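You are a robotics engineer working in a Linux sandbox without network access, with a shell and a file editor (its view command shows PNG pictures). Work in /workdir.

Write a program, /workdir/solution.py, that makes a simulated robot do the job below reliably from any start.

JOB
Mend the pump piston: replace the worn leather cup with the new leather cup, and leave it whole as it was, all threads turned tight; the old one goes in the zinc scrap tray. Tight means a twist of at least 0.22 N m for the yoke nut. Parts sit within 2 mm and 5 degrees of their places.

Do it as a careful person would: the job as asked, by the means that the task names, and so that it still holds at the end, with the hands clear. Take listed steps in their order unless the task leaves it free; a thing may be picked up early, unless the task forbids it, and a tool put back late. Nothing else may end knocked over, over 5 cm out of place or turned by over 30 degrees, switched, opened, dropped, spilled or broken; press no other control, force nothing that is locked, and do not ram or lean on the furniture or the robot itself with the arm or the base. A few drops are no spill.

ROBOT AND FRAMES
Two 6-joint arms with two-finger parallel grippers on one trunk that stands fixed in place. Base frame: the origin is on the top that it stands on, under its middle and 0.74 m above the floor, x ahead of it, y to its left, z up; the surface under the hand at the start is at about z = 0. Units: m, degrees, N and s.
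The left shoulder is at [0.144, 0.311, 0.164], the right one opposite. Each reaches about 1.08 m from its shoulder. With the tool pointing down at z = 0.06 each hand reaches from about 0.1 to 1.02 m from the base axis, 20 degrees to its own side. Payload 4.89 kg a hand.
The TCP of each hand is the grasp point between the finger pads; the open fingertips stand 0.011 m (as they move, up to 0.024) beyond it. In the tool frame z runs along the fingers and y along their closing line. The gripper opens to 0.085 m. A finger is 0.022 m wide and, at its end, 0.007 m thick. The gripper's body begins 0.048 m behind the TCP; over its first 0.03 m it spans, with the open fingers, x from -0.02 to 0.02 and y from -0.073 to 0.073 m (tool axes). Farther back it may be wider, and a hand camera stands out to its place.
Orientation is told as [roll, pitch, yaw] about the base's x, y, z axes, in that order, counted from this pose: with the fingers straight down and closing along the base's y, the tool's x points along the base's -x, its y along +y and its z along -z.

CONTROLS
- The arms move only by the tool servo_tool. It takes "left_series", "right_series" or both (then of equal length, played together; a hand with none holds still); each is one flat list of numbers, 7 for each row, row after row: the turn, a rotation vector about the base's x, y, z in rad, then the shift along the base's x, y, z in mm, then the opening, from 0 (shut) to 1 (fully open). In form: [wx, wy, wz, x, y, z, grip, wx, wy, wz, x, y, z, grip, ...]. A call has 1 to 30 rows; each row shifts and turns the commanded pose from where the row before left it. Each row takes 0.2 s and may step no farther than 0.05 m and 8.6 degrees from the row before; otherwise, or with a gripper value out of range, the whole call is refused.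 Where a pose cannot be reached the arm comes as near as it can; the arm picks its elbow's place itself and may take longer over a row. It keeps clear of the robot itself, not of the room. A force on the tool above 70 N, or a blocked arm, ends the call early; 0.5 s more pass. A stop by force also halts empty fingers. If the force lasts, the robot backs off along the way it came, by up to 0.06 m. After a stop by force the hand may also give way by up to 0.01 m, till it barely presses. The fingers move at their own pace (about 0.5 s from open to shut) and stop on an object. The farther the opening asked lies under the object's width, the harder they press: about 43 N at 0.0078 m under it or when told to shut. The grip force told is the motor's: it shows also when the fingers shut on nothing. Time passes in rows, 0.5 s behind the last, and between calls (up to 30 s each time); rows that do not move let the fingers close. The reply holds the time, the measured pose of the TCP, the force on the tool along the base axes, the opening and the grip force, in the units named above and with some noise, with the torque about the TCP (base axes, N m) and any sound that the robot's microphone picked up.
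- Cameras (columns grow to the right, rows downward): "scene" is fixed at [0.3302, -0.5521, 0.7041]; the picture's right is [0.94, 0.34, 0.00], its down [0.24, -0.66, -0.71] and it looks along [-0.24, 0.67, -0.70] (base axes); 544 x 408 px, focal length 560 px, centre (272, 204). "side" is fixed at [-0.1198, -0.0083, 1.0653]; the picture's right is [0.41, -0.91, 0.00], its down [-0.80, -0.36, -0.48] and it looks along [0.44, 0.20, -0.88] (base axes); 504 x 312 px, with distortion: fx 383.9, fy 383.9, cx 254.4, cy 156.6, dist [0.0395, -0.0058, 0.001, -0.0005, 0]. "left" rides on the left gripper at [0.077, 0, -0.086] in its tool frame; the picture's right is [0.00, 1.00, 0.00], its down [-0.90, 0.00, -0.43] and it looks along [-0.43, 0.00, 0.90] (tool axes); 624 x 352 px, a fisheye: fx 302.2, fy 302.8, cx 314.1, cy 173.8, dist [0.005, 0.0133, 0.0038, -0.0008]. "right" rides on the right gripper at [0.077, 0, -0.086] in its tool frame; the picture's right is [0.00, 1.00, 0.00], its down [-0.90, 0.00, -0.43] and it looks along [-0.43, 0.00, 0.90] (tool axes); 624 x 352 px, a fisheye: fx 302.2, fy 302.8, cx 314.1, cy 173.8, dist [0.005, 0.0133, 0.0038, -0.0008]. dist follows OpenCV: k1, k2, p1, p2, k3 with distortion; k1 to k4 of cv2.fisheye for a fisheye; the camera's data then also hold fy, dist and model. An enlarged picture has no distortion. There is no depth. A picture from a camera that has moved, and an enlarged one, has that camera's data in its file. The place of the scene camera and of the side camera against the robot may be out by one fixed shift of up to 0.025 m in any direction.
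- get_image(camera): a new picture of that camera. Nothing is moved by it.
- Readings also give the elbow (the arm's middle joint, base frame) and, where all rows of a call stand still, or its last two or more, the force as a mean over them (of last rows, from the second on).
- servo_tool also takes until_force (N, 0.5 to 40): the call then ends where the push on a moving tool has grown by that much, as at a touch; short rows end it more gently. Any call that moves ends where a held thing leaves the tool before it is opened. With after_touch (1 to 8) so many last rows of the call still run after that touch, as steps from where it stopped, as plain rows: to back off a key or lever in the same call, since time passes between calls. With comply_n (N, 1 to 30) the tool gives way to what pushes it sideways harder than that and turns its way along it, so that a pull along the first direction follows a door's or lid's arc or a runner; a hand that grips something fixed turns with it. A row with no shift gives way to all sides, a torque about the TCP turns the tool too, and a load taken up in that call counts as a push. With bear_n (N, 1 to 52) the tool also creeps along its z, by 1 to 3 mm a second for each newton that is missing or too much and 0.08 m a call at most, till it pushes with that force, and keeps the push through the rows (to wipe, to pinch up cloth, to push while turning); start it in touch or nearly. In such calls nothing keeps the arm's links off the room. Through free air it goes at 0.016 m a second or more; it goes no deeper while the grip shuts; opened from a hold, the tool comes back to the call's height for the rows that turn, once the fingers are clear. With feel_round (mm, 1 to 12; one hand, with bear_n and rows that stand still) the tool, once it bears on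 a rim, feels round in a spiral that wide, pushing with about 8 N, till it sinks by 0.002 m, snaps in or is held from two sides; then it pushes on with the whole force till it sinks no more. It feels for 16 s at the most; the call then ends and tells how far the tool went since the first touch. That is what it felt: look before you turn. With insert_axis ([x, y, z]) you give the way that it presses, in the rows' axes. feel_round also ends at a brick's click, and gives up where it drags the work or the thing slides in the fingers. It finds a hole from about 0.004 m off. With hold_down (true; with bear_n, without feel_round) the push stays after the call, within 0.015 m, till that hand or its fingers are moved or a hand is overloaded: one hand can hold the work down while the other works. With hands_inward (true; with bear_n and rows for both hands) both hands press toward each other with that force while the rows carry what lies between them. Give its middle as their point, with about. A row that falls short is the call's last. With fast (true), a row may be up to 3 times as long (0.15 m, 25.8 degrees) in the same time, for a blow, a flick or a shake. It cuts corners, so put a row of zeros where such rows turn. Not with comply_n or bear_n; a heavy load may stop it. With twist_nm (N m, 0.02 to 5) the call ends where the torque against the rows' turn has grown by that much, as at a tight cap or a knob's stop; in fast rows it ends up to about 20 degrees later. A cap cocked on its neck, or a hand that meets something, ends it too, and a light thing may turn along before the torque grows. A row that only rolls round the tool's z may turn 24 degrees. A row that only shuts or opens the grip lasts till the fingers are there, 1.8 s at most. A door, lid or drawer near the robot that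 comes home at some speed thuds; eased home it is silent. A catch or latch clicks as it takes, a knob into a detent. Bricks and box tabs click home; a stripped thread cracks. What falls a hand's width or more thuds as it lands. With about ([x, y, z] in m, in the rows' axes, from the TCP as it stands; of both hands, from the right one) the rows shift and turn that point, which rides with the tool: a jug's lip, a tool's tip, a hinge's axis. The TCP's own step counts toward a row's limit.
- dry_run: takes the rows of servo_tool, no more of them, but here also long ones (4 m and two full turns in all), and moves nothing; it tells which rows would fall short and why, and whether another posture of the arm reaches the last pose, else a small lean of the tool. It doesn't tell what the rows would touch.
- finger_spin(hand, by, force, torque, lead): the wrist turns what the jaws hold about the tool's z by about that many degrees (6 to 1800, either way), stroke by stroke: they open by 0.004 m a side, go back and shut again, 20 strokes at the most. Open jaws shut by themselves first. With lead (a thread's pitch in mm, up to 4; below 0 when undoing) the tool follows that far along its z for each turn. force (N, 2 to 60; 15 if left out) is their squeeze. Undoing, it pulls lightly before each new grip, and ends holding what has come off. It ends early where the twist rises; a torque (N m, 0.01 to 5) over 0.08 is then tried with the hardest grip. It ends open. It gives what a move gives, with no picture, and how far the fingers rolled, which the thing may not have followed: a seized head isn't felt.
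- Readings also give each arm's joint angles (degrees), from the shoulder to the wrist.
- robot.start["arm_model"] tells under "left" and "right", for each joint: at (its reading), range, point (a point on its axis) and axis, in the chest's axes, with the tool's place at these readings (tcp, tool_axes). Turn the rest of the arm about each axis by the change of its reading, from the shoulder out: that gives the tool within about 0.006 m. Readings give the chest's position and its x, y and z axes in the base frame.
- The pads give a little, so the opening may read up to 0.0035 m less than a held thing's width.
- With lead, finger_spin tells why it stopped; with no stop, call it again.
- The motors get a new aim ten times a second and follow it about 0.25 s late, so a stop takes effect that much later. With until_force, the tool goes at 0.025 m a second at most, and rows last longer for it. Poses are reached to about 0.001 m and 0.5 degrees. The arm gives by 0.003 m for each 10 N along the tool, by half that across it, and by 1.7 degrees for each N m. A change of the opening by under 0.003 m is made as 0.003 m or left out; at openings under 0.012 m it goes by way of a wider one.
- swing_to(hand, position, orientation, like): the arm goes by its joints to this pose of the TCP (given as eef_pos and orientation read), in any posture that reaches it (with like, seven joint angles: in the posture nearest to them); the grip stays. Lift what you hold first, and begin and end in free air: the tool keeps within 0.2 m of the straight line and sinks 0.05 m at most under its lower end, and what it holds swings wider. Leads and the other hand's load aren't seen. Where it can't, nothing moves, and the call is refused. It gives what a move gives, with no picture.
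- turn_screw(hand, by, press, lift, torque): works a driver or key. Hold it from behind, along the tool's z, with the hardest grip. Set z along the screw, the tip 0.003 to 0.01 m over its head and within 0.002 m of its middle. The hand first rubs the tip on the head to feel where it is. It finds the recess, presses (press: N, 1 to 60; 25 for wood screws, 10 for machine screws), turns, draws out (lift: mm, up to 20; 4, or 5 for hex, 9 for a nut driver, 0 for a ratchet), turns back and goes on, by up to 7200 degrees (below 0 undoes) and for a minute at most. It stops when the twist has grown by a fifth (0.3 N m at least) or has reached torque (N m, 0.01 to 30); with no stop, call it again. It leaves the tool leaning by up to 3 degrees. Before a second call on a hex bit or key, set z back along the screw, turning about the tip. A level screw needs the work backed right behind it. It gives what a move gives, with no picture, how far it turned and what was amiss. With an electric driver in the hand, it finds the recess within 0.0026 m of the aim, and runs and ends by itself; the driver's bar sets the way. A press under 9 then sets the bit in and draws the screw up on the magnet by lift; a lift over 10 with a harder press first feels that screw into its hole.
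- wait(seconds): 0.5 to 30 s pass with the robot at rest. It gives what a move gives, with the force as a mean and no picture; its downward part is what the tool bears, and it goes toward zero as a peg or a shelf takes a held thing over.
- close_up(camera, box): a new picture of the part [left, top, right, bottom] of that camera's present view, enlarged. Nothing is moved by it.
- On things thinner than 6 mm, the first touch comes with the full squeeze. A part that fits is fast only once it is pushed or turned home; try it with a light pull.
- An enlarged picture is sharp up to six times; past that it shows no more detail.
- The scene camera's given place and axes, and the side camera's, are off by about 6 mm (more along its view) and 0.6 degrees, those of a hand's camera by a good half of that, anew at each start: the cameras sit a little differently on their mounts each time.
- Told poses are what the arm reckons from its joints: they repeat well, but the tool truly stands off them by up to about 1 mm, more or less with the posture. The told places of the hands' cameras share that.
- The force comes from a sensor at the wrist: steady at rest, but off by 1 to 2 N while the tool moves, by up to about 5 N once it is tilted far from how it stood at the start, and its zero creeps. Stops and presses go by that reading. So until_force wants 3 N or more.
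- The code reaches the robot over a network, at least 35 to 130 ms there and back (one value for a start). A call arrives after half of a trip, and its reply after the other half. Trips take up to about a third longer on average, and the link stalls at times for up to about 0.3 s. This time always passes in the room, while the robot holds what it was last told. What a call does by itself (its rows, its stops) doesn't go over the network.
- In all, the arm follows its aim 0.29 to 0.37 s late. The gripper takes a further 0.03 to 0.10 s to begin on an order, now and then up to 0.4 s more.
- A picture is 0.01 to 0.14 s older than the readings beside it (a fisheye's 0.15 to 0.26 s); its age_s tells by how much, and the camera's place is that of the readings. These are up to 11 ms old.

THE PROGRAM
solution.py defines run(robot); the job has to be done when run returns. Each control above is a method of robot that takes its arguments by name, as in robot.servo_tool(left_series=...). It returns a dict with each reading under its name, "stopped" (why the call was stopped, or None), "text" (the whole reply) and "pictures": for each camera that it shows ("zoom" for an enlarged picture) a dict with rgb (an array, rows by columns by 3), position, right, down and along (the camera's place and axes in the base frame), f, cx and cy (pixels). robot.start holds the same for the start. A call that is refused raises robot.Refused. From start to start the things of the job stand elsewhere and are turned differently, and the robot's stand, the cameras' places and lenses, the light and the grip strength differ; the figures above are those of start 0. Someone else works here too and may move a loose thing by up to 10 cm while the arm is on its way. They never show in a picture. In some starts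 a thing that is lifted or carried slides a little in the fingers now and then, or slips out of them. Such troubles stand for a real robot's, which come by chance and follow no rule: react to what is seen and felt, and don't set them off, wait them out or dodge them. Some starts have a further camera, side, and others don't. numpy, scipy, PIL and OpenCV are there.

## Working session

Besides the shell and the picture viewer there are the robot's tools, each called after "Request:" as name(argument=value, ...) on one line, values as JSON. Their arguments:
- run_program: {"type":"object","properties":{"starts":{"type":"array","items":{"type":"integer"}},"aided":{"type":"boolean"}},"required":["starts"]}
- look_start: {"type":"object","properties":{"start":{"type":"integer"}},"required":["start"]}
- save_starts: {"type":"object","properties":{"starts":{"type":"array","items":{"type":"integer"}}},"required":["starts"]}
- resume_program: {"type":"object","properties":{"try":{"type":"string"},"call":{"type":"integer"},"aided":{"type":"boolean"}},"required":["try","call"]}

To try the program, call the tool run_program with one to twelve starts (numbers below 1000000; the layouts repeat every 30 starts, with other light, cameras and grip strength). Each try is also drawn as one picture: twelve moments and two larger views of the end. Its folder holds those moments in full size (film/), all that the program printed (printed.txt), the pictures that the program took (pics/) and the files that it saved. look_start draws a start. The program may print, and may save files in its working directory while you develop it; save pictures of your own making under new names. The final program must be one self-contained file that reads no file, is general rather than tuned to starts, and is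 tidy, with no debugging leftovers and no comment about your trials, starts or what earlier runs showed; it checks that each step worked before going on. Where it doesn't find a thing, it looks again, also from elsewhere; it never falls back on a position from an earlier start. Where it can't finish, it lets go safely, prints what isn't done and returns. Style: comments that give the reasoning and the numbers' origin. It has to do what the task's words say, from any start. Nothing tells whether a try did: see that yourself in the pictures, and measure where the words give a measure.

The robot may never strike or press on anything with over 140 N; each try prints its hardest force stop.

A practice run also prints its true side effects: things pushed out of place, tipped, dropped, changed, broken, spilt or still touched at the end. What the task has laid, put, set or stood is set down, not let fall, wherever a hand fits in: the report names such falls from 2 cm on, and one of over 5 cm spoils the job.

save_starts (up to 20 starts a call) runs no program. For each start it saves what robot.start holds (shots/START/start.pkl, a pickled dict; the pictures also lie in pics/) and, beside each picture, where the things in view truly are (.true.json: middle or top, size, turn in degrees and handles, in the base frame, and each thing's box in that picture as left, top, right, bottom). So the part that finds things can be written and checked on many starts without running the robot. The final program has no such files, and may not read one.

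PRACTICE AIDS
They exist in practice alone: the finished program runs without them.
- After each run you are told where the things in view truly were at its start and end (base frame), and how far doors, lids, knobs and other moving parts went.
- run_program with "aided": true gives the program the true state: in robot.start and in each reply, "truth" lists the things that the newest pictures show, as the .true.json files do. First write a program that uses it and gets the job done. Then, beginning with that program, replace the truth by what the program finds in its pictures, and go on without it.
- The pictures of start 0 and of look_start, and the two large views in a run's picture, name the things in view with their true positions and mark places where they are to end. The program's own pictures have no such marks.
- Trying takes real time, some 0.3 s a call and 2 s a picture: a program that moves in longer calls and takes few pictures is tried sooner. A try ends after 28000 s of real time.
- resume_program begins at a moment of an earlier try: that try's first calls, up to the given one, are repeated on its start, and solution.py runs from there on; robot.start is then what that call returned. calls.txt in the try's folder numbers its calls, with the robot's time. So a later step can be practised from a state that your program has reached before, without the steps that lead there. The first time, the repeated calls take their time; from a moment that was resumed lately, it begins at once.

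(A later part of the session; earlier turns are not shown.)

```bash
cd /workdir && cat src/d_find.py src/e_hand.py
```

```text
# A right fit has a support of 0.7 to 0.95, a fit on something else rarely more than 0.5.
SURE = 0.6


def best_fit(view, shape, poses, shifts, step, slack, spin=False, tries=3):
    """Search, and refine the likeliest results. spin: the turn about its own axis shows."""
    fits = [refine([view], shape, pose, slack)
            for _, pose in search(view, shape, poses, shifts, step)[:tries]]
    # Spin and distance hang on few and small edges: go over them again once the rest fits.
    pose = max(fits, key=lambda fit: fit.support).pose
    spun = [pose @ upright((0, 0), 0, yaw) for yaw in (range(-90, 90, 3) if spin else [0])]
    fits = [refine([view], shape, pose, slack)
            for _, pose in search(view, shape, spun, np.zeros((1, 3)), MM / 2)[:2]]
    return max(fits, key=lambda fit: fit.support)


def layers(view, point, shifts, heights):
    """The level shifts, repeated at these heights along the line of sight to a point."""
    ray = view.camera.p - point
    return np.concatenate([shifts + ray * height / ray[2] for height in heights])


def match(view, thing, pose, radius, depth=0.0):
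    """The best fit of a thing within radius of a pose, and within depth of its height.

    An upright thing may have any yaw; one that has fallen over must lie much as the pose says.
    """
    step = max(MM, radius / 20)
    heights = np.linspace(-depth, depth, 1 + 2 * round(depth / (5 * MM)))
    shifts = layers(view, pose.apply(thing.shape.middle), grid(radius, step), heights)
    if pose.tilt > 0.1:
        return best_fit(view, thing.shape, [pose], shifts, step, (3, 3, 3, 5, 5, 5), thing.period)
    slack = (3, 3, 0.5 + depth / MM, 0, 0, 5 if thing.period else 0)
    return best_fit(view, thing.shape, thing.turns(pose), shifts, step, slack, thing.period)


def match_fallen(view, part, point, top):
    """The best fit of a part that lies any way up near the line of sight to a point, on
    something no higher than top."""
    # 240 directions of its axis, spread evenly over a ball by the golden angle: 13 degrees apart.
    tilts = np.degrees(np.arccos(np.linspace(1, -1, 240)))
    ray = view.camera.p - point
    spot = (point + ray * (0.02 - point[2]) / ray[2]) * [1, 1, 0]
    poses = [part.shape.resting(turn(0, tilt, 137.5 * index) @ turn(yaw=spin), spot)
             for index, tilt in enumerate(tilts) for spin in range(0, part.period or 1, 30)]
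    shifts = layers(view, point, grid(0.02, 2 * MM), np.arange(0, top + MM, 0.02))
    return best_fit(view, part.shape, poses, shifts, 2 * MM, (5, 5, 15, 10, 10, 10), part.period, 16)


def tint(rgb, bench):
    """Warmth (red against blue) and lightness as log ratios to the bench's colour.

    The bench stands in for a grey card, which takes out the camera's cast and brightness.
    """
    ratio = np.log((rgb + 10.0) / (bench + 10.0))
    return ratio[..., 0] - ratio[..., 2], ratio.mean(-1)


def has_colour(view, thing, pose):
    """Whether what stands on the bench at this pose has the thing's colour."""
    mask = view.covered(thing.shape, pose)
    return mask.any() and thing.colour(*tint(np.median(view.rgb[mask], axis=0),
                                             np.median(view.rgb[~mask], axis=0)))


class Overhead(View):
    """A wide picture, redrawn as if the camera had looked straight down.

    It always shows the same patch of bench, all that both hands could work on, at the same scale.
    """

    LEFT, TOP, PIXEL, SIZE = -0.05, 0.55, 1.25 * MM, (560, 880)

    def __init__(self, view):
        x, y, z = view.camera.p
        super().__init__({"rgb": np.zeros((*self.SIZE[::-1], 3)), "position": (x, y, z),
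                          "right": (1, 0, 0), "down": (0, -1, 0), "along": (0, 0, -1),
                          "f": z / self.PIXEL, "cx": (x - self.LEFT) / self.PIXEL,
                          "cy": (self.TOP - y) / self.PIXEL}, ORIGIN)
        self.ground = self.on_plane(np.indices(self.SIZE).T, 0)
        source = view.project(self.ground).astype(np.float32)
        self.shown = view.inside(source)
        self.rgb = cv2.remap(view.rgb, source, None, cv2.INTER_LINEAR,
                             borderMode=cv2.BORDER_REPLICATE)
        # Between the arms' feet most of what shows is bare bench.
        between = (np.abs(self.ground[..., :2] - [0.2, 0]) < [0.15, 0.3]).all(-1)
        self.bench = np.median(self.rgb[between], axis=0)
        self.warmth, self.lightness = tint(cv2.medianBlur(self.rgb, 5), self.bench)
        # The limits take in the wood's figure and soft shadows, but not white paper.
        self.bare = (self.shown & (np.abs(self.warmth) < 0.16)
                     & (self.lightness > -0.6) & (self.lightness < 0.35))

    def blobs(self, thing, weight=1.0):
        """Where there are part-sized patches of the thing's colour, the weightiest first."""
        local = cv2.medianBlur(self.rgb.astype(np.uint8), 81).astype(np.float32)
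        likeness = np.minimum(np.hypot(*tint(self.rgb, local)) / 0.25, 1) ** 2
        likeness = likeness * thing.colour(self.warmth, self.lightness) * self.shown * weight
        mass = ndimage.gaussian_filter(likeness, 14 * MM / self.PIXEL)
        v, u = np.nonzero((mass == ndimage.maximum_filter(mass, 25)) & (mass > 0.01))
        best = np.argsort(-mass[v, u])[:24]
        return self.on_plane(np.c_[u, v][best], thing.shape.middle[2])

    def guesses(self, thing, weight=1.0):
        """Poses at which the thing may stand upright on the bench, the likeliest first."""
        if thing is TRAY:  # it has much the bench's colour, so its outline is sought everywhere
            places, radius, step = self.ground[56::112, 48::112].reshape(-1, 3), 0.1, 5 * MM
        else:
            places, radius, step = self.blobs(thing, weight), 0.024, 1.5 * MM
        found = [search(self, thing.shape, thing.turns(upright(place)), grid(radius, step), step)[0]
                 for place in places]
        return [pose for _, pose in sorted(found, key=lambda item: -item[0])]


class Room:
    """The free space over the bench, from its bare pixels and from solids as (shape, pose)."""

    CELL = 3 * Overhead.PIXEL

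    def __init__(self, bare, solids):
        # The opening drops the planks' seams. Of the other things no height is known: they are
        # taken to rise from their outline as the leaning leaflet does, up to its 0.27 m.
        clutter = ndimage.binary_opening(~bare, np.ones((4, 4)))[::3, ::3]
        inward = ndimage.distance_transform_edt(clutter) * self.CELL
        heights = clutter * np.minimum(0.03 + 1.5 * inward, 0.27)
        for shape, pose in solids:
            for quad in pose.apply(shape.quads):
                corners = np.rint(self.cells(quad)[:, 1::-1]).astype(np.int32)
                patch = cv2.fillConvexPoly(np.zeros_like(heights), corners, quad[:, 2].max())
                heights = np.maximum(heights, patch)
        free = (np.arange(90) + 0.5) * self.CELL > heights[..., None]
        self.distance = (ndimage.distance_transform_edt(free) - 0.5) * self.CELL

    def cells(self, points):
        x, y, z = points.T
        return np.c_[Overhead.TOP - y, x - Overhead.LEFT, z - self.CELL / 2] / self.CELL

    def at(self, points):
        """The distance from each point to the nearest thing on the bench."""
        return ndimage.map_coordinates(self.distance, self.cells(points).T, order=1, mode="nearest")


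# ---------------------------------------------------------------------------------------------
# The hands
# ---------------------------------------------------------------------------------------------

WIDE_OPEN = 0.085
WRIST_OFFSET = 0.127  # the tool stands this far inward of the arm's plane (from arm_model)
WRIST_RANGE = 160     # of the last joint's 175 degrees either way
HIGH = 0.38           # a TCP height like those at the start, over everything on the bench
TRAVEL = 0.165        # a TCP height at which fingers and load pass over the piston
TIP = 0.021           # how far the half-open fingertips stand beyond the TCP

# Ways to rest the idle arm: its heading toward the other arm's side, and its reach. Each turns
# its bulky shoulder away from another part of the bench.
RESTS = ((0, 0.44), (25, 0.44), (-60, 0.22))
REST_HEIGHT = 0.58


def place(xy, z, yaw=0.0, pitch=0.0):
    """A place of the tool: x, y, z, roll, pitch, yaw. Yaw counts on past 180, as the wrist does."""
    return np.array([xy[0], xy[1], z, 0.0, pitch, yaw])


def changed(where, dz=0.0, dyaw=0.0, z=None):
    return where + [0, 0, dz if z is None else z - where[2], 0, 0, dyaw]


def frame(where):
    """The hand's frame at a place: at the TCP, y along the closing line, z toward the wrist."""
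    return Pose(where[:3], turn(*where[3:]))


def rows_between(start, end, opening, step, angle):
    """Rows of servo_tool from one place to another, none longer than step and angle."""
    change = end - start
    count = int(np.ceil(max(np.linalg.norm(change[:3]) / step, np.abs(change[3:]).sum() / angle, 1)))
    turns = Rotation.from_euler("xyz", np.linspace(start, end, count + 1)[:, 3:], degrees=True)
    return [[*spin, *(change[:3] / count / MM), min(opening / WIDE_OPEN, 1.0)]
            for spin in (turns[1:] * turns[:-1].inv()).as_rotvec()]


def flat(rows):
    return [float(value) for row in rows for value in row]


class Hand:
    """One arm with its gripper and camera."""

    def __init__(self, robot, side):
        self.robot, self.side, self.reply = robot, side, robot.start
        self.inward = 1 if side == "right" else -1
        self.foot = np.add(robot.start["arm_model"][side]["point"][0], robot.start["chest position"])
        self.aim = self.measured
        self.opening = self.read("opening")
        self.lens = View(robot.start["pictures"][side], ORIGIN)
        self.lens_in_hand = self.pose.inverse() @ self.lens.told
        self.mount = ORIGIN
        self.axis = None  # the piston's axis as this arm reckons it; known once it is calibrated

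    def read(self, name):
        return np.array(self.reply[f"{self.side}_{name}"], float)

    @property
    def measured(self):
        joints, (roll, pitch, yaw) = self.read("joint angles"), self.read("orientation")
        wound = self.inward * (joints[0] - joints[6])
        return np.r_[self.read("eef_pos"), roll, pitch, wound + wrap(yaw - wound)]

    @property
    def pose(self):
        return frame(self.measured)

    @property
    def holding(self):
        """Whether something keeps the fingers from the opening asked."""
        return self.read("opening") > self.opening + 0.6 * MM and self.read("finger_force") > 1

    def heading(self, xy):
        """The direction of the arm's plane with the tool over xy: the middle of its yaw range."""
        bearing = np.arctan2(xy[1] - self.foot[1], xy[0] - self.foot[0])
        aside = np.arcsin(min(WRIST_OFFSET / max(apart(xy, self.foot), MM), 1))
        return np.degrees(bearing - self.inward * aside)

    def place_of(self, pose, near=None):
        """The place that gives the hand this frame, with the yaw nearest to near or mid-range."""
        roll, pitch, yaw = Rotation.from_matrix(pose.axes).as_euler("xyz", degrees=True)
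        near = self.heading(pose.p) if near is None else near
        return np.r_[pose.p, roll, pitch, near + wrap(yaw - near)]

    def way_to_rest(self, rest):
        heading, reach = rest
        xy = self.foot + turn(yaw=self.inward * heading) @ [reach, self.inward * WRIST_OFFSET, 0]
        return [changed(self.aim, z=max(HIGH, self.aim[2])),
                place(xy, REST_HEIGHT, self.inward * heading)]

    def way_to(self, end, start=None):
        """Up, across and down to a place. A hand that leans far is carried across upright."""
        start = self.aim if start is None else start
        if apart(start, end) < 0.02 and np.abs(start - end)[3:].max() < 20:
            return [end]
        over = (changed(start, z=max(start[2], end[2], TRAVEL)),
                changed(end, z=max(min(start[2], HIGH), end[2], TRAVEL)))
        level = [place(p, p[2], p[5]) for p in over if frame(p).tilt > 22]
        return [over[0], *level, over[1], end]

    def crowding(self, pose, opening, room):
        """How tight the room is for the hand at this pose: 0 if it has 25 mm to spare all round,
        some 1 where it nearly touches a thing, and infinite where it must not go."""
        half = opening / 2 / MM
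        # Balls (x, y, z, radius in mm) round fingertips, knuckles, gripper, camera and wrist.
        balls = np.array(
            [(x, side * (half + 4), z, 4) for x in (-7, 7) for side in (-1, 1) for z in (-13, -3)]
            + [(0, side * (half + 13), z, 14) for side in (-1, 1) for z in (14, 34)]
            + [(0, y, 68, 22) for y in (-52, -26, 0, 26, 52)]
            + [(-77, 0, 86, 25), (0, 0, 120, 42), (0, 0, 175, 45), (0, 0, 242, 62)]) * MM
        centres = pose.apply(balls[:, :3])
        # By arm_model the next joint lies 0.1 m from the wrist, square to the tool and along the
        # arm's plane, and the forearm ends beside that.
        normal = turn(yaw=self.heading(centres[-1]))[:, 1]
        joint = centres[-1] + 0.1 * unit(np.cross(pose.axes[:, 2], normal))
        centres = np.vstack([centres, joint, joint - self.inward * WRIST_OFFSET * normal])
        radii = np.r_[balls[:, 3], 0.062, 0.062]
        spare, bulky = room.at(centres) - radii, radii > 0.024
        if (centres[:, 2] - radii)[bulky].min() < 0.01 or (pose.tilt > 15 and spare[bulky].min() < 0):
            return np.inf
        return (np.maximum(1 - spare / 0.025, 0) ** 2).sum() / 4 + max(-spare.min(), 0) / MM

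    def reaches(self, *stops):
        """Whether the arm could visit these places in turn, with the other arm where it is."""
        way = [self.aim]
        for stop in stops:
            way += self.way_to(stop, way[-1])
        rows = [row for a, b in zip(way, way[1:]) for row in rows_between(a, b, WIDE_OPEN, 1, 120)]
        try:
            reply = self.robot.dry_run(**{f"{self.side}_series": flat(rows)})
        except self.robot.Refused:
            return False
        return "fall short" not in reply["text"]

    def still(self, count=1):
        return rows_between(self.aim, self.aim, self.opening, 1, 1) * count

    def send(self, rows, **feel):
        self.reply = self.robot.servo_tool(**{f"{self.side}_series": flat(rows)}, **feel)

    def play(self, rows, end, **feel):
        """Run rows that lead to the place end. Returns why they were stopped, or None."""
        for first in range(0, len(rows), 30):
            self.send(rows[first:first + 30], **feel)
            if self.reply["stopped"]:
                break
        stop = self.reply["stopped"]
        error = self.measured - end
        if stop or "bear_n" in feel or "comply_n" in feel:
            self.aim = self.measured
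        elif np.linalg.norm(error[:3]) > 8 * MM or np.abs(error[3:]).max() > 5:
            self.aim, stop = self.measured, "the arm fell short"
        else:
            # Rows count from the commanded pose, about which the readings scatter by 0.5 mm.
            # They tell nothing of it while a force bends the arm aside.
            self.aim = end + 0.25 * error * (np.abs(self.read("force")).max() < 2.5)
        return stop

    def move(self, *way, step=0.035, angle=8.0, pause=0, **feel):
        """Straight moves from place to place, with pause still rows behind them."""
        rows = [row for a, b in zip((self.aim, *way), way)
                for row in rows_between(a, b, self.opening, step, angle)]
        return self.play(rows + self.still(pause), way[-1], **feel)

    def fingers(self, opening):
        self.opening = opening
        self.send(self.still())

    def spin(self, **arguments):
        """finger_spin, which ends with open fingers. Returns why it stopped, if it did."""
        self.reply = self.robot.finger_spin(hand=self.side, **arguments)
        self.aim, self.opening = self.measured, self.read("opening")
        return self.reply["stopped"] or ""

    def picture(self, point=None, radius=None):
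        """The whole view, or an enlarged picture of a ball round a point."""
        if point is None:
            picture = self.robot.get_image(camera=self.side)["pictures"][self.side]
        else:
            self.lens.told, self.lens.mount = self.pose @ self.lens_in_hand, self.mount
            half = np.clip(radius * self.lens.scale(point), 40, self.lens.size.min() / 2)
            middle = np.clip(self.lens.project(point), half, self.lens.size - half)
            box = [int(round(value)) for value in (*(middle - half), *(middle + half))]
            picture = self.robot.close_up(camera=self.side, box=box)["pictures"]["zoom"]
        view = View(picture, self.mount)
        # The camera's told place strays from the told TCP by 1 mm; moves go by the TCP's.
        view.told = self.pose @ self.lens_in_hand
        return view
```

```bash
cd /workdir && cat src/f_job.py
```

```text
# ---------------------------------------------------------------------------------------------
# Looking, reaching and carrying
# ---------------------------------------------------------------------------------------------

# Places from which a hand camera sees the whole working patch; leaning the hand by 20 degrees
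# points the camera nearly straight down. From each, the fingers hide another part of the bench.
OUTLOOKS = [place(xy, HIGH, pitch=20)
            for xy in ((0.3, 0.05), (0.36, -0.08), (0.36, 0.16), (0.46, 0), (0.24, -0.03))]

GENTLY = {"until_force": 4, "step": 3 * MM}  # just over the force sensor's drift in motion

# How far the hand may lean about its closing line to stand a fallen part up again. Toward the
# camera's side (below 0) the camera would come too near the bench beyond that.
LEANS = np.arange(-40, 61, 10)


def askew(part, axes):
    """The angle by which a part is off its right way up. The worn cup may lie either way."""
    tilt = Pose(None, axes).tilt
    return min(tilt, 180 - tilt) if part is WORN else tilt


def grasps(part, pose):
    """The poses of the hand in which the fingers could close on a part that lies at this pose."""
    found = []
    if pose.tilt < 35:  # along its axis
        found += [pose @ upright((0, 0), part.grip, yaw)
                  for yaw in range(0, 360, 90 if part.period else 20)]
    if pose.tilt > 10:  # with the closing line level and across its axis, 10 mm up the pads
        bearing = np.degrees(np.arctan2(pose.axes[1, 2], pose.axes[0, 2]))
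        yaws = range(0, 360, 20) if pose.tilt > 172 else (bearing, bearing + 180)
        found += [Pose(pose.apply(part.waist * UP), turn(0, lean, yaw)) @ upright((0, 0), 0.011)
                  for yaw in yaws for lean in LEANS]
        if abs(pose.tilt - 90) < 25 and part in (RING, NUT):  # end to end, out of a tight spot
            found += [upright(pose.apply(part.shape.middle), pose.apply(part.shape.middle)[2] + 0.005,
                              bearing + side) for side in (-90, 90)]
    tips = np.array([(x, y, -TIP) for x in (-0.011, 0.011) for y in (-0.03, 0.03)])
    return [grasp @ upright((0, 0), max(MM - grasp.apply(tips)[:, 2].min(), 0) / grasp.axes[2, 2])
            for grasp in found]


class Workplace:
    """Both hands, what is known of the things, and the means to find and to carry them."""

    def __init__(self, robot):
        self.robot = robot
        self.hand, self.idle = Hand(robot, "right"), Hand(robot, "left")
        self.rest = None                # how the idle arm rests
        self.stack = [WORN, RING, NUT]  # the parts on the piston, from the bottom up
        self.piston = None              # its pose; the yaw is that of the nut
        self.where = {}                 # the poses of the loose things, as last seen
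        self.bare = np.zeros(Overhead.SIZE[::-1], bool)  # what has been seen to be bare bench
        self.held = None                # the part in the fingers,
        self.grasp = None               # and its pose in the hand's frame

    # Moving

    def feel(self, *way, **options):
        """A move of the working hand that may end at a touch; tells whether it did."""
        stop = self.hand.move(*way, **options)
        if self.held and not self.hand.holding:
            part, self.held = self.held, None
            raise Setback(f"the {part.name} has left the fingers")
        return bool(stop)

    def go(self, *way, **options):
        """A move that ought to meet nothing."""
        if self.feel(*way, **options):
            raise Setback("the hand was stopped on its way")

    def travel(self, end):
        self.go(*self.hand.way_to(end), pause=2)  # a picture is up to 0.26 s old: stand still first

    def use(self, hand, rest):
        """Make this the working hand, with the other arm out of its way."""
        if hand is not self.hand:
            self.hand, self.idle, self.rest = hand, self.hand, None
        if rest != self.rest:
            stopped = self.idle.move(*self.idle.way_to_rest(rest))
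            self.rest = None if stopped else rest

    def arrange(self, points, plan):
        """Try hands, and rests of the idle arm, until plan() finds a way to work at the points."""
        # An arm is cramped within 0.25 m of its own foot, so there the other arm is asked first.
        hands = sorted([self.hand] if self.held else [self.hand, self.idle],
                       key=lambda hand: min(apart(point, hand.foot) for point in points) < 0.25)
        for hand in hands:
            for rest in sorted(RESTS, key=lambda rest: rest != self.rest):
                self.use(hand, rest)
                if hand.axis is None and hand.reaches(*self.calibration_places()[::2]):
                    self.calibrate()
                result = None if hand.axis is None else plan()
                if result is not None:
                    return result
        raise Setback("no arm reaches the place")

    def choose(self, options, opening, room):
        """Of (cost, pose of the hand) options, the place of the cheapest that the arm reaches."""
        hand, ranked = self.hand, []
        for cost, pose in options:
            where = hand.place_of(pose)
            if abs(where[5] - hand.heading(where)) < WRIST_RANGE:
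                cost += hand.crowding(pose, opening, room) + abs(where[5] - hand.aim[5]) / 3000
                ranked.append((cost, where))
        ranked.sort(key=lambda item: item[0])
        refused = []
        for cost, where in ranked:
            if cost == np.inf or cost > ranked[0][0] + 5 or len(refused) == 40:
                break
            if any(apart(where, other) < 0.05 and np.abs(where - other)[3:].max() < 5
                   for other in refused):
                continue
            if hand.reaches(where):
                return where
            refused.append(where)
        return None

    def room(self, without=None):
        solids = [(POST, ORIGIN), (VICE, upright(self.piston.p)),
                  (piston(self.stack).shape, self.piston)]
        return Room(self.bare, solids + [(thing.shape, pose) for thing, pose in self.where.items()
                                         if thing is not without])

    # Looking

    def judge(self, view, thing, fit):
        """The pose of a fit, or None if that isn't the thing."""
        support, pose = fit
        if support < SURE or (thing in PARTS and not has_colour(view, thing, pose)):
            return None
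        # Before its calibration a camera's height may be out by over 1 cm.
        on_bench = self.hand.axis is None or abs(pose.p[2]) < 2.5 * MM or thing is TRAY
        return upright(pose.p, 0, pose.yaw) if on_bench and pose.tilt < 4 else pose

    def look(self, thing, guess, radius=12 * MM):
        """The thing's pose from an enlarged picture, or None if it isn't near the guess."""
        view = self.hand.picture(guess.apply(thing.shape.middle), thing.shape.radius + radius)
        depth = 15 * MM if self.hand.axis is None else 5 * MM
        return self.judge(view, thing, match(view, thing, guess, radius, depth))

    def look_for_fallen(self, part, points):
        """The pose of a part that lies any way up at one of these points, or None."""
        best = Fit(0, None)
        for point in points:
            view = self.hand.picture(point, part.shape.radius + 0.025)
            near_vice = apart(view.on_plane(view.project(point), 0.06), self.piston.p) < 0.09
            fit = match_fallen(view, part, point, STUD_TOP if near_vice else 0)
            resting = -5 * MM < part.shape.lowest(fit.pose) < (0.11 if near_vice else 0.03)
            pose = self.judge(view, part, fit) if resting else None
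            if pose and fit.support > best.support:
                best = Fit(fit.support, pose)
            if best.support > 0.78:
                break
        return best.pose

    def survey(self, *things, views=1, near=None):
        """Find things anywhere on the bench. A part that was lost near a point may have fallen."""
        found = {}
        self.use(self.hand, RESTS[0])
        self.hand.opening = WIDE_OPEN
        for count, outlook in enumerate(OUTLOOKS, 1):
            if not self.hand.reaches(outlook):
                continue
            self.travel(outlook)
            overhead = Overhead(self.hand.picture())
            weight = 1.0 if near is None else self.likely(overhead, near)
            for thing in things:
                if thing not in found:
                    poses = (self.look(thing, guess) for guess in overhead.guesses(thing, weight)[:3])
                    pose = next(filter(None, poses), None)
                    if pose is None and near is not None:
                        pose = self.look_for_fallen(thing, [*overhead.blobs(thing, weight)[:3],
                                                            self.piston.p + BOSS_TOP * UP])
                    if pose:
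                        found[thing] = pose
            self.bare |= overhead.bare | self.known_pixels(overhead, found)
            if len(found) == len(things) and count >= views:
                break
        if len(found) < len(things):
            raise Setback("not found: " + ", ".join(t.name for t in things if t not in found))
        return [found[thing] for thing in things]

    def known_pixels(self, overhead, found, margin=12 * MM):
        """The pixels that show the job's own things; the margin takes in their shadows."""
        poses = {**self.where, **found}
        if self.piston:
            poses[piston(self.stack)] = self.piston
        mask = np.zeros_like(self.bare)
        for thing, pose in poses.items():
            mask |= overhead.covered(thing.shape, pose)
            if thing.name == "piston":
                mask |= overhead.covered(VICE, upright(pose.p))
        return ndimage.distance_transform_edt(~mask) * overhead.PIXEL <= margin if poses else mask

    def likely(self, overhead, near):
        """A weight for each pixel: a lost part most likely lies on formerly bare bench, not far
        from where it was lost."""
        distance = np.linalg.norm(overhead.ground[..., :2] - near[:2], axis=-1)
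        unexplained = self.bare & ~self.known_pixels(overhead, {}, 2 * MM)
        return np.where(unexplained, 1, 0.25) / (1 + (distance / 0.2) ** 2)

    def calibration_places(self):
        heading = self.hand.heading(self.piston.p)
        return [place(self.piston.p, z, heading + yaw)
                for z, yaw in ((0.21, 90), (0.165, 90), (0.165, 0), (0.165, -90), (0.21, -90))]

    def calibrate(self):
        """Learn how the camera sits on this hand, and where the piston's axis is.

        An error in the camera's place turns with the hand while the piston stays, so pictures
        from three sides and two heights tell the one from the other.
        """
        hand, whole, views, fits = self.hand, piston(self.stack), [], []
        hand.opening = WIDE_OPEN
        self.go(*hand.way_to(self.calibration_places()[0])[:-1], self.calibration_places()[0])
        for where in self.calibration_places():
            self.go(where, pause=2)
            views.append(hand.picture(self.piston.apply(whole.shape.middle), 0.06))
            fits.append(match(views[-1], whole, self.piston, 25 * MM, 15 * MM))
        weights = np.repeat([fit.support ** 4 for fit in fits], 3)
        equations = np.concatenate([np.c_[np.eye(3)[:, :2], -view.told.axes] for view in views])
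        seen = np.concatenate([fit.pose.p for fit in fits])
        x = np.linalg.lstsq(equations * weights[:, None], seen * weights, rcond=None)[0]
        for view in views:
            view.mount = Pose(x[2:], np.eye(3))
        guess = upright(x, 0, max(fits, key=lambda fit: fit.support).pose.yaw)
        support, pose = refine(views, whole.shape, guess,
                               (3, 3, 0.2, 0, 0, 3 if whole.period else 0), (3, 0.4))
        if support < SURE:
            raise Setback("the pictures of the piston do not agree")
        self.piston = upright(pose.p, 0, pose.yaw)
        hand.mount, hand.axis = views[0].mount, self.piston.p

    def on_piston(self, part):
        """The pose of a part that sits squarely on the piston, at any height; else None."""
        seat = upright(self.hand.axis, part.seat, self.piston.yaw)
        view = self.hand.picture(seat.apply(part.shape.middle + 0.01 * UP), part.shape.radius + 0.015)
        support, pose = best_fit(view, part.shape, part.turns(seat), np.outer(range(30), MM * UP), MM,
                                 (0.3, 0.3, 3, 2, 2, 5 if part.period else 0), part.period)
        square = apart(pose.p, seat.p) < 2 * MM and pose.tilt < 6
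        return pose if support > SURE and square else None

    def look_in_hand(self):
        """Measure the grasp anew, as the part may have slid or swung. Tells whether it was seen."""
        hand, part, shape, grasp = self.hand, self.held, self.held.shape, self.grasp
        if not part.period:  # a round part's y may as well be the closing line
            spin = np.degrees(np.arctan2(-grasp.axes[1, 0], grasp.axes[1, 1]))
            grasp = grasp @ upright((0, 0), 0, spin)
        if part in (WORN, NEW):  # the leather is pressed oval
            shape = Shape(CUP * [1, min(hand.read("opening") / part.width, 1), 1])
        middle = grasp.apply(shape.middle)
        view = hand.picture(hand.pose.apply(middle), shape.radius + 0.012)
        swung = [hand.pose @ Pose(middle, turn(pitch=pitch))
                 @ Pose(grasp.p - middle, grasp.axes @ turn(yaw=spin))
                 for pitch in range(-30, 31, 5) for spin in ((-10, 0, 10) if part.period else (0,))]
        across, _, up = hand.pose.axes.T
        support, pose = best_fit(view, shape, swung, grid(12 * MM, MM, across, up), MM,
                                 (3, 3, 3, 3, 3, 3), part.period)
        if support > 0.55:  # the fingers hide some of the edges
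            self.grasp = hand.pose.inverse() @ pose
        return support > 0.55

    # Carrying

    def close_on(self, part, pose):
        """Grip the part that lies between the fingers at this pose."""
        self.hand.fingers(part.squeeze)
        if not self.hand.holding:
            raise Setback(f"the fingers have not closed on the {part.name}")
        grasp = self.hand.pose.inverse() @ pose
        centring = grasp.apply(part.shape.middle) * [0, 1, 0]
        self.held, self.grasp = part, Pose(grasp.p - centring, grasp.axes)

    def let_go(self):
        self.held = None
        self.hand.fingers(self.hand.read("opening") + 0.013)

    def pick_up(self, part, bound_for):
        """Take a loose part, if possible with a hand that has room where it is bound for."""
        pose, options = self.where[part], []
        for grasp in grasps(part, pose):
            held = grasp.axes.T @ pose.axes
            # Best is a grasp that needs no second one, then one that lets it be stood up.
            left = min(askew(part, turn(pitch=lean) @ held) for lean in LEANS)
            off_lugs = part.period and abs(held[1, 1]) < 0.7
            options.append((0.6 * (askew(part, held) > 12) + left / 40 + grasp.tilt / 100
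                            + 0.1 * off_lugs, grasp))
        opening = (part.width if pose.tilt < 10 else 2 * part.radius) + 0.016
        room = self.room(without=part)
        where = self.arrange([pose.p, bound_for], lambda: self.choose(options, opening, room))
        hand = self.hand
        hand.opening = opening
        del self.where[part]
        self.travel(hand.place_of(frame(where) @ upright((0, 0), 0.065), where[5]))
        # It may have been moved meanwhile: look from above, and again with the fingers round it.
        for guard in ({"until_force": 6}, GENTLY):
            pose = self.look(part, pose, 15 * MM)
            if pose is None:
                raise Setback(f"the {part.name} is no longer where it was")
            grasp = max(grasps(part, pose), key=lambda grasp: (grasp.axes * frame(where).axes).sum())
            self.go(hand.place_of(grasp, where[5]), pause=2, **guard)
        self.close_on(part, pose)
        self.go(changed(hand.aim, dz=0.04), until_force=20)

    def set_down(self, where, spot):
        """Lay the held part on a spot, with the hand turned as at this place, and let go.
        Returns the pose in which the part is then seen, or None if it has toppled."""
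        hand, part = self.hand, self.held
        self.travel(changed(where, dz=0.045))
        self.look_in_hand()
        axes = frame(where).axes @ self.grasp.axes
        if Pose(None, axes).tilt < 8:
            axes = turn(yaw=Pose(None, axes).yaw)
        end = hand.place_of(part.shape.resting(axes, spot) @ self.grasp.inverse(), where[5])
        if not self.feel(changed(end, dz=7 * MM), until_force=5):
            self.feel(changed(end, dz=-8 * MM), **GENTLY)
        elif hand.aim[2] > end[2] + 12 * MM:
            raise Setback(f"something is in the way of the {part.name}")
        pose = hand.pose @ self.grasp
        self.let_go()
        self.go(changed(hand.aim, dz=0.06), step=0.02, pause=2)
        if pose.tilt < 45:  # it rocks down onto its foot
            pose = upright(pose.p, spot[2], pose.yaw)
        return self.look(part, pose, 15 * MM)

    def put_aside(self):
        """Set the held part on a bare spot near the piston, as nearly upright as the hand can."""
        part, room = self.held, self.room()
        spots = self.piston.p + grid(0.25, 0.025)
        costs = (np.linalg.norm(spots - self.piston.p, axis=1) / 0.5
                 - np.minimum(room.at(spots), 0.075) / 0.05)
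        best = min(LEANS, key=lambda lean: askew(part, turn(pitch=lean) @ self.grasp.axes))
        options = []
        for lean in LEANS[(LEANS * best >= 0) & (np.abs(LEANS) <= abs(best))]:
            for yaw in range(0, 360, 30):
                axes = turn(0, lean, yaw) @ self.grasp.axes
                pose = part.shape.resting(axes, np.zeros(3)) @ self.grasp.inverse()
                cost = askew(part, axes) / 25 + abs(lean) / 100
                options += [(cost + costs[i], Pose(pose.p + spots[i], pose.axes))
                            for i in np.argsort(costs)[:60]]
        where = self.arrange([self.piston.p],
                             lambda: self.choose(options, self.hand.opening + 0.02, room))
        spot = (frame(where) @ self.grasp).apply(part.shape.middle) * [1, 1, 0]
        try:
            pose = self.set_down(where, spot)
        except Setback:
            if self.held:  # whatever it met there, the next try is to go elsewhere
                row, column = np.rint(3 * room.cells(spot[None])[0, :2]).astype(int)
                self.bare[row - 15:row + 15, column - 15:column + 15] = False
            raise
        if pose:
            self.where[part] = pose

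    def track_down(self, part):
        """Find a part that has gone astray: it may have fallen onto the piston or the bench."""
        if part is self.held or part in self.stack or part in self.where:
            return
        near = self.hand.aim[:3]
        if apart(near, self.piston.p) < 0.15 and all(part.seat > p.seat for p in self.stack):
            self.hand.opening = WIDE_OPEN
            self.travel(self.over_piston(self.hand.aim[5]))
            pose = self.on_piston(part)
            if pose:
                self.stack.append(part)
                self.piston = upright(self.piston.p, 0, pose.yaw)
                return
        self.where[part], = self.survey(part, near=near)

    def fetch(self, part):
        """Get a loose part squarely into the fingers, standing it up first if it has fallen."""
        for _ in range(5):  # from upside down it takes two moves, from a tight spot one more
            self.pick_up(part, self.piston.p)
            if self.grasp.tilt < 12:
                return
            self.put_aside()
            if part not in self.where:
                self.where[part], = self.survey(part, near=self.hand.aim[:3])
        raise Setback(f"the {part.name} could not be stood up")

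    def over_piston(self, yaw, z=TRAVEL):
        heading = self.hand.heading(self.piston.p)
        return place(self.hand.axis, z, np.clip(yaw, heading - 100, heading + 100))
```

```bash
cd /workdir && cat src/g_steps.py; cat dev/wrap.py dev/lib.py mk.sh dev/sub.py
```

```text
# ---------------------------------------------------------------------------------------------
# The job
# ---------------------------------------------------------------------------------------------

PITCH = 1.5 * MM  # the stud is an M10, with a right-hand thread
TIGHT = 0.35      # N m: the 0.22 asked for, with a margin for the sensor's noise and drift
STROKES = 18      # half turns: more than the 12 mm that the stud reaches into the nut can take
TRIES = 7         # for each step


def in_tray(pose, tray):
    """Whether a cup lies flat within the tray's walls."""
    x, y, z = tray.inverse().apply(pose.apply(WORN.shape.middle))
    return abs(x) < 0.03 and abs(y) < 0.04 and askew(WORN, pose.axes) < 10 and z < TRAY.height


class Job(Workplace):
    """The steps of the job. Each can be begun again from whatever a setback has left."""

    def __init__(self, robot):
        super().__init__(robot)
        self.first_yaw = None  # how the yoke pointed before the job

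    def get_ready(self):
        self.piston, self.where[NEW], self.where[TRAY] = self.survey(
            piston(self.stack), NEW, TRAY, views=2)
        self.arrange([self.piston.p, self.where[TRAY].p], lambda: True)

    # The nut

    def round_nut(self, side):
        """Bring the open fingers round the nut on the stud, with the pads on its lugs and room
        for a stroke that undoes it (side -1) or does it up (1). Returns its height over its seat."""
        hand = self.hand
        middle = hand.heading(hand.axis) + 45 * side
        hand.opening = NUT.width + 0.02
        self.travel(place(hand.axis, TRAVEL, middle + wrap(self.piston.yaw - middle, 180)))
        height = self.nut_height()
        yaw = middle + wrap(self.piston.yaw - middle, 180)
        self.go(place(hand.axis, TRAVEL, yaw))
        self.go(place(hand.axis, NUT.seat + height + NUT.grip, yaw), until_force=6)
        return height

    def nut_height(self):
        pose = self.on_piston(NUT)
        if pose is None:
            self.stack.remove(NUT)
            raise Setback("the yoke nut is not seen squarely on the stud")
        self.piston = upright(self.piston.p, 0, pose.yaw)
        return pose.p[2] - NUT.seat

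    def grip_nut(self):
        self.hand.fingers(NUT.squeeze)
        if not self.hand.holding:
            raise Setback("the fingers have not closed on the yoke nut")

    def turn_nut(self, by, angle=23.0, **feel):
        """Turn the gripped nut, angle degrees a row, following its thread. True if stopped."""
        hand = self.hand
        end = place(hand.axis, hand.aim[2] + by / 360 * PITCH, hand.aim[5] + by)
        return self.feel(end, angle=angle, fast=angle > 8, **feel)

    def turn_back(self, height, yaw):
        """Let go of the nut, which stands height over its seat, and turn the hand to this yaw."""
        self.hand.fingers(NUT.width + 0.011)
        self.go(place(self.hand.axis, NUT.seat + height + NUT.grip, yaw), angle=23, fast=True)

    def unscrew(self):
        """Undo the nut by half turns, until a light pull finds it free."""
        hand = self.hand
        heading = hand.heading(hand.axis)
        height = self.round_nut(-1)
        if self.first_yaw is None:
            self.first_yaw = self.piston.yaw
        for _ in range(STROKES):
            self.grip_nut()
            rise = (heading + 90 - hand.aim[5]) / 360 * PITCH
            if height < 0.4 * MM:  # a tight nut is broken loose slowly
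                self.turn_nut(40, angle=5)
            if self.turn_nut(heading + 90 - hand.aim[5]):
                raise Setback("the yoke nut does not turn")
            height += rise
            # It can't be free before it has risen by half of the stud's 12 mm in it.
            if height > 6 * MM and not self.feel(changed(hand.aim, dz=5 * MM), until_force=5,
                                                 step=2 * MM):
                self.held, self.grasp = NUT, upright((0, 0), -NUT.grip)
                return
            height = min(height, 10 * MM)
            self.turn_back(height, heading - 90)
        raise Setback("the yoke nut does not come off")

    def start_nut(self):
        """Set the nut on the stud and turn it under a light push; a pull shows it has caught."""
        hand = self.hand
        # The thread is a whole number of turns long and tightening adds some 14 degrees, so from
        # this yaw the yoke ends pointing much as it did at first.
        middle = hand.heading(hand.axis) + 65
        home = self.line_up(middle + wrap(self.first_yaw + 14 - self.grasp.yaw - middle, 180))
        if not self.feel(changed(home, dz=4 * MM), until_force=5, step=2 * MM):
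            raise Setback("the yoke nut does not meet the stud")
        self.go(hand.aim, hand.aim, hand.aim, changed(hand.aim, dyaw=-90), bear_n=5)
        if not self.feel(changed(hand.aim, dz=5 * MM), until_force=8, step=2 * MM):
            raise Setback("the yoke nut has not caught the thread")
        self.piston = upright(self.piston.p, 0, hand.aim[5] + self.grasp.yaw)
        self.let_go()
        self.stack.append(NUT)

    def screw_on(self):
        self.track_down(NUT)
        if NUT in self.stack and self.round_nut(-1) > 1.5 * MM:
            self.lift_off(NUT)  # a nut that fell onto the stud, or jammed on it, may be cocked
        if NUT not in self.stack:
            if not self.held:
                self.fetch(NUT)
            self.start_nut()
        hand = self.hand
        heading = hand.heading(hand.axis)
        height = self.round_nut(1)
        for _ in range(STROKES):
            self.grip_nut()
            by = heading - 90 - hand.aim[5]
            height = max(height + by / 360 * PITCH, 0)
            # A stop comes 0.3 s late, so the last turn before the seat is made slowly. The free
            # nut turns with some 0.05 N m.
            if self.turn_nut(by, angle=23 if height > PITCH else 8, twist_nm=0.15):
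                break
            self.turn_back(height, heading + 90)
        self.let_go()
        if self.nut_height() > 1.2 * MM:
            raise Setback("the yoke nut has stopped short of its seat")
        stop = hand.spin(by=90, force=40, torque=TIGHT, lead=PITCH / MM)
        self.go(changed(hand.aim, z=TRAVEL), step=0.02, pause=2)
        if "torque" not in stop or self.nut_height() > 1.2 * MM:
            raise Setback("the yoke nut is not tight on its seat")

    # Taking apart

    def lift_off(self, part, yaw=None):
        """Take the top part off the piston."""
        hand = self.hand
        if part is NUT:
            self.unscrew()
        else:
            hand.opening = part.width + 0.02
            where = self.over_piston(hand.aim[5] if yaw is None else yaw)
            self.travel(where)
            pose = self.on_piston(part)
            if pose is None:
                self.stack.remove(part)
                raise Setback(f"the {part.name} is not seen squarely on the piston")
            self.go(changed(where, z=pose.p[2] + part.grip + 0.03))
            self.go(changed(where, z=pose.p[2] + part.grip), until_force=6)
            self.close_on(part, pose)
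        self.stack.remove(part)
        self.go(changed(hand.aim, z=STUD_TOP + part.grip + 0.01), until_force=40)

    def take_off(self, part):
        """See that this part is off the piston and stands on the bench."""
        self.track_down(part)
        if part in self.stack:
            self.lift_off(part)
        elif self.where[part].tilt > 5 or self.where[part].p[2] > 5 * MM:
            self.fetch(part)
        if self.held:
            self.put_aside()
        if part not in self.where:
            raise Setback(f"the {part.name} does not stand where it was set")

    def scrap_worn_cup(self):
        self.track_down(WORN)
        if TRAY not in self.where:
            self.where[TRAY], = self.survey(TRAY)
        if WORN in self.where and in_tray(self.where[WORN], self.where[TRAY]):
            return

        def plan():
            grasp = self.grasp if self.held else upright((0, 0), -WORN.grip)
            floor = self.where[TRAY].p + TRAY_FLOOR * UP
            ways = [turn(0, lean, yaw) @ grasp.axes for lean in LEANS for yaw in range(0, 360, 30)]
            flattest = min(askew(WORN, axes) for axes in ways)
            options = [(askew(WORN, axes) / 25, WORN.shape.resting(axes, floor) @ grasp.inverse())
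                       for axes in ways if askew(WORN, axes) < flattest + 5 + grasp.tilt]
            return self.choose(options, WORN.width + 0.013, self.room())

        if WORN in self.stack:
            self.lift_off(WORN, self.arrange([self.piston.p, self.where[TRAY].p], plan)[5])
        else:
            self.pick_up(WORN, self.where[TRAY].p)
        # The tray may be moved while the hand is on its way: follow it until it is right below.
        for _ in range(3):
            where = self.arrange([self.where[TRAY].p], plan)
            self.travel(changed(where, z=TRAVEL))
            expected, view = self.where.pop(TRAY), self.hand.picture()
            support, tray = match(view, TRAY, expected, 0.12)
            if support < 0.5:  # the cup hides a part of it
                break
            tray = self.where[TRAY] = upright(tray.p, 0, tray.yaw)
            if apart(tray.p, expected.p) < 0.015:
                pose = self.set_down(where, tray.p + TRAY_FLOOR * UP)
                if pose is None or not in_tray(pose, tray):
                    raise Setback("the worn cup is not seen in the tray")
                self.where[WORN] = pose
                return
        raise Setback("the tray is no longer where it was")

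    # Putting together

    def line_up(self, yaw):
        """Bring the held part over the stud; returns the hand's place with the part on its seat."""
        hand, part = self.hand, self.held
        self.travel(place(hand.axis, STUD_TOP + part.grip + 0.024, yaw))
        if (not self.look_in_hand() or self.grasp.tilt > 12
                or np.linalg.norm(self.grasp.p + part.grip * UP) > 8 * MM):
            raise Setback(f"the {part.name} has slid too far in the fingers")
        seat = upright(hand.axis, part.seat, yaw + self.grasp.yaw)
        home = hand.place_of(seat @ self.grasp.inverse(), yaw)
        self.go(changed(home, dz=STUD_TOP - part.seat + 4 * MM), until_force=6)
        return home

    def seated(self, part):
        """Whether the part is seen on its seat, well within the 2 mm and 5 degrees allowed."""
        pose = self.on_piston(part)
        return pose is not None and abs(pose.p[2] - part.seat) < 1.3 * MM and pose.tilt < 3

    def put_on(self, part):
        """Lower the cup or the ring over stud and boss onto its seat."""
        self.track_down(part)
        if part not in self.stack:
            self.fetch(part)
        elif self.seated(part):
            return
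        else:
            self.lift_off(part)
        hand = self.hand
        home = self.line_up(self.over_piston(hand.aim[5])[5])
        self.go(changed(home, dz=BOSS_TOP - part.seat + 3 * MM), until_force=6)
        self.feel(changed(home, dz=-1.5 * MM), until_force=7, step=3 * MM)
        if hand.aim[2] > home[2] + 0.012:  # it has caught on the edge of the boss
            self.feel(hand.aim, pause=2, bear_n=8, feel_round=3)
        if hand.aim[2] > home[2] + 0.012:
            raise Setback(f"the {part.name} does not go over the boss")
        self.let_go()
        self.stack.append(part)
        self.go(changed(hand.aim, dz=0.03), step=0.015, pause=2)
        if not self.seated(part):
            raise Setback(f"the {part.name} does not sit on its seat")

    def check_tray(self):
        """Someone else works here too: see from above that the worn cup still lies in the tray."""
        near = self.where.pop(WORN).p if WORN in self.where else self.hand.aim[:3]
        self.where.pop(TRAY, None)
        self.where[TRAY], = self.survey(TRAY)
        self.where[WORN], = self.survey(WORN, near=near)
        self.scrap_worn_cup()

    # Setbacks

    def back_off(self):
        """Lift the hand clear, and set down what it still holds."""
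        hand = self.hand
        if not self.held and hand.holding:
            self.let_go()
        self.go(changed(hand.aim, z=max(hand.aim[2], TRAVEL)), until_force=25)
        if self.held:
            self.put_aside()

    def persist(self, step, *arguments):
        """Do a step, beginning it again after each setback."""
        for attempt in range(TRIES):
            try:
                if attempt:
                    self.back_off()
                step(*arguments)
                return
            except (Setback, self.robot.Refused) as setback:
                reason = setback
                print(f"Setback: {reason}.")
        raise GiveUp(reason)

    def withdraw(self):
        """End with empty hands, clear of everything."""
        try:
            self.back_off()
        except (Setback, self.robot.Refused):
            if self.held:  # it can't be carried off: lower it onto whatever is below
                self.hand.move(changed(self.hand.aim, z=TIP), until_force=5)
            self.let_go()
        self.hand.move(changed(self.hand.aim, z=max(self.hand.aim[2], 0.25)))


def run(robot):
    job = Job(robot)
    steps = [("find the piston, the new cup and the tray", job.get_ready),
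             ("take off the yoke nut", job.take_off, NUT),
             ("take off the spreader ring", job.take_off, RING),
             ("lay the worn cup in the tray", job.scrap_worn_cup),
             ("fit the new cup", job.put_on, NEW),
             ("put back the spreader ring", job.put_on, RING),
             ("screw the yoke nut tight", job.screw_on),
             ("check that the worn cup is still in the tray", job.check_tray)]
    try:
        while steps:
            job.persist(*steps[0][1:])
            steps.pop(0)
        print(f"Done: new cup fitted, yoke nut tightened to {TIGHT} N m, worn cup in the tray.")
    except GiveUp as reason:
        print(f"Gave up: {reason}. Not done: " + "; ".join(step[0] for step in steps) + ".")
    job.withdraw()


# ======================= dev wrapper (logging only) =======================
import builtins, traceback, time as _time, pickle as _pk
def LOG(*a):
    with open('log.txt','a') as f: builtins.print(*a,file=f)
def print(*a):
    builtins.print(f'[{STATE["n"]} t={STATE["t"]}]',*a); LOG('PRINT',*a)
STATE={'n':0,'p':0,'t':0,'truth':{}}
def _fm(m): return f"{(m.p*1000).round(1).tolist()} {Rotation.from_matrix(m.axes).as_euler('xyz',degrees=True).round(1).tolist()}"
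class Spy:
    def __init__(s,r): s.r=r; s.start=r.start; s.Refused=r.Refused
    def __getattr__(s,name):
        f=getattr(s.r,name)
        def call(**k):
            STATE['n']+=1
            try: l=f(**k)
            except s.r.Refused as e: LOG(STATE['n'],name,'REFUSED',e); raise
            side=k.get('hand') or k.get('camera') or ('left' if 'left_series' in k else 'right')
            STATE['t']=l.get('time',STATE['t'])
            if name=='dry_run': LOG(STATE['n'],'dry',side,l['text'].replace('\n',' | ')[:150])
            elif name in('get_image','close_up'):
                LOG(STATE['n'],f"P{STATE['p']}",name,side,k.get('box','')); STATE['p']+=1
                for t in l.get('truth') or []:
                    v=(t.get('centre',t.get('top')),t.get('yaw'),t.get('tilt'))
                    if STATE['truth'].get(t['name'])!=v and t['name'] in('yoke nut','spreader ring','new leather cup','worn leather cup','scrap'):
                        STATE['truth'][t['name']]=v; LOG('      TRUE',t['name'],*v,t.get('foot_top_z',''))
            else:
                ser=np.reshape(k.get(side+'_series',[0]*7),(-1,7)); o={a:b for a,b in k.items() if 'series' not in a and a!='hand'}
                ex=[x[:140] for x in l['text'].split('\n') if not x.startswith(('left_','right_','chest','time','head','right joints','left joints'))]
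                LOG(STATE['n'],name[:5],side[0],f"t={l['time']}",len(ser),ser[:,3:6].sum(0).round(1).tolist(),f"g{ser[-1,6]*85:.0f}",o or '','->',(np.array(l[side+'_eef_pos'])*1000).round(1).tolist(),l[side+'_orientation'],'F',l[side+'_force'],'T',l[side+'_wrist_torque'][2],round(l[side+'_opening']*1000,1),l[side+'_finger_force'],*ex)
            return l
        return call
def _trace(obj,name,show):
    f=getattr(obj,name) if obj else globals()[name]
    def g(*a,**k):
        if show is None: LOG('##',name,*[getattr(x,'name','') for x in a[1:]])
        r=f(*a,**k)
        if show: LOG('   ',name,show(a,r))
        return r
    if obj: setattr(obj,name,g)
    else: globals()[name]=g
_trace(None,'best_fit',lambda a,r:f"{r.support:.2f} {_fm(r.pose)} tilt {r.pose.tilt:.0f} n{len(a[2])}")
_trace(Workplace,'calibrate',lambda a,r:f"axis {_fm(a[0].piston)} mount {_fm(a[0].hand.mount)}")
_trace(None,'has_colour',lambda a,r:f"{a[1].name} {r} {np.round(tint(np.median(a[0].rgb[a[0].covered(a[1].shape,a[2])],axis=0),np.median(a[0].rgb[~a[0].covered(a[1].shape,a[2])],axis=0)),2)}")
_trace(Workplace,'look_in_hand',lambda a,r:(r,_fm(a[0].grasp)))
_trace(Workplace,'choose',lambda a,r:None if r is None else (len(a[1]),(r*[1000,1000,1000,1,1,1]).round().tolist(),round(a[0].hand.crowding(frame(r),a[2],a[3]),2)))
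for _c in (Workplace,Job):
    for _n in ('survey','calibrate','pick_up','set_down','put_aside','unscrew','lift_off','scrap_worn_cup','line_up','put_on','start_nut','screw_on','back_off','on_piston','fetch','track_down','check_tray','look_for_fallen'):
        if _n in _c.__dict__: _trace(_c,_n,None)
_run=run
def run(robot):
    t=_time.process_time()
    try: _run(Spy(robot))
    except Exception: LOG(traceback.format_exc()); raise
    finally: builtins.print('cpu',round(_time.process_time()-t),'robot',STATE['t'])
_persist=Job.persist
def _p2(self,step,*a):
    d={k:v for k,v in self.__dict__.items() if k not in('robot','hand','idle')}
    enc=lambda v:('T',v.name) if isinstance(v,Thing) else ('P',v.p,v.axes) if isinstance(v,Pose) else ('L',[enc(x) for x in v]) if isinstance(v,list) else ('D',[(enc(k),enc(x)) for k,x in v.items()]) if isinstance(v,dict) else ('V',v)
    d['hands']=[{k:v for k,v in h.__dict__.items() if k not in('robot','reply','lens')} for h in (self.hand,self.idle)]
    d={k:v for k,v in d.items() if not isinstance(v,View)}
    import zlib; open(f"state_{STATE['n']}.bin",'wb').write(zlib.compress(_pk.dumps((STATE.setdefault('step',0),STATE['n'],enc(d)))))
    STATE['step']+=1; LOG('#### STEP',step.__name__,'after call',STATE['n'])
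    return _persist(self,step,*a)
Job.persist=_p2
import glob,pickle,json,time,os
for _f in sorted(glob.glob('/workdir/src/*.py')): exec(compile(open(_f).read(),_f,'exec'))
EYE=Pose(np.zeros(3),np.eye(3))
np.set_printoptions(suppress=True,linewidth=160)
def LP(f): return pickle.load(open('/workdir/runs/'+f+'.pkl','rb'))
def draw(view,shape,pose,im=None,col=(0,255,0)):
    if im is None: im=view.rgb.astype(np.uint8)[:,:,::-1].copy()
    px,n=view.outline(pose,*shape.edges(pose,view.camera.p,400))
    for u in px: cv2.circle(im,tuple(np.rint(u*8).astype(int).tolist()),8,col,-1,cv2.LINE_AA,3)
    return im
def sheet(name,ims,cols,w=400):
    ims=[cv2.resize(i,(w,int(i.shape[0]*w/i.shape[1])),interpolation=cv2.INTER_AREA) for i in ims]; h=max(i.shape[0] for i in ims)
    W=np.zeros((h*((len(ims)+cols-1)//cols),w*cols,3),np.uint8)
    for k,i in enumerate(ims): W[k//cols*h:k//cols*h+i.shape[0],k%cols*w:k%cols*w+w]=i
    cv2.imwrite('/workdir/pics/'+name+'.png',W)
def fm(m): return (m.p*1000).round(2).tolist(),np.degrees(Rotation.from_matrix(m.axes).as_rotvec()).round(2).tolist()
def PIC(run,n):
    f=sorted([f for f in glob.glob(f'/workdir/runs/{run}/pics/*.json') if '/000_' not in f],key=lambda f:int(os.path.basename(f).split('_')[0]))[n]; p=json.load(open(f)); p['rgb']=cv2.imread(f[:-4]+'png')[:,:,::-1]; return p
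def MNT(t,r): return Pose(np.array(t)*MM,turn(*r))
def PS(t,r=(0,0,0)): return Pose(np.array(t,float)*MM,turn(*r))
import re,ast
def HANDS(run):
    """hand pose at each picture, from the log"""
    out=[];last={}
    for l in open(f'/workdir/runs/{run}/log.txt'):
        m=re.match(r'\d+ (?:servo|finge) (\w) .*-> (\[.*?\]) (\[.*?\]) F .* T \S+ (\S+)',l)
        if m: last[m[1]]=(PS(ast.literal_eval(m[2]),ast.literal_eval(m[3])),float(m[4])*MM)
        m=re.match(r'\d+ P\d+ \S+ (\w)',l)
        if m: out.append(last.get(m[1]))
    return out
#!/bin/sh
cd /workdir
if [ "$1" = final ]; then cat src/*.py > solution.py; else cat src/*.py dev/wrap.py "$@" > solution.py; fi
python -m py_compile solution.py && (python -m pyflakes solution.py 2>/dev/null; wc -l solution.py)
def rd(f): return open('/workdir/src/'+f).read()
def sub(f,a,b,n=1):
    s=rd(f); assert a in s,(f,a); open('/workdir/src/'+f,'w').write(s.replace(a,b,n))
def between(f,a,b,new):
    s=rd(f); i=s.index(a); j=s.index(b,i) if b else len(s); open('/workdir/src/'+f,'w').write(s[:i]+new+s[j:])
```

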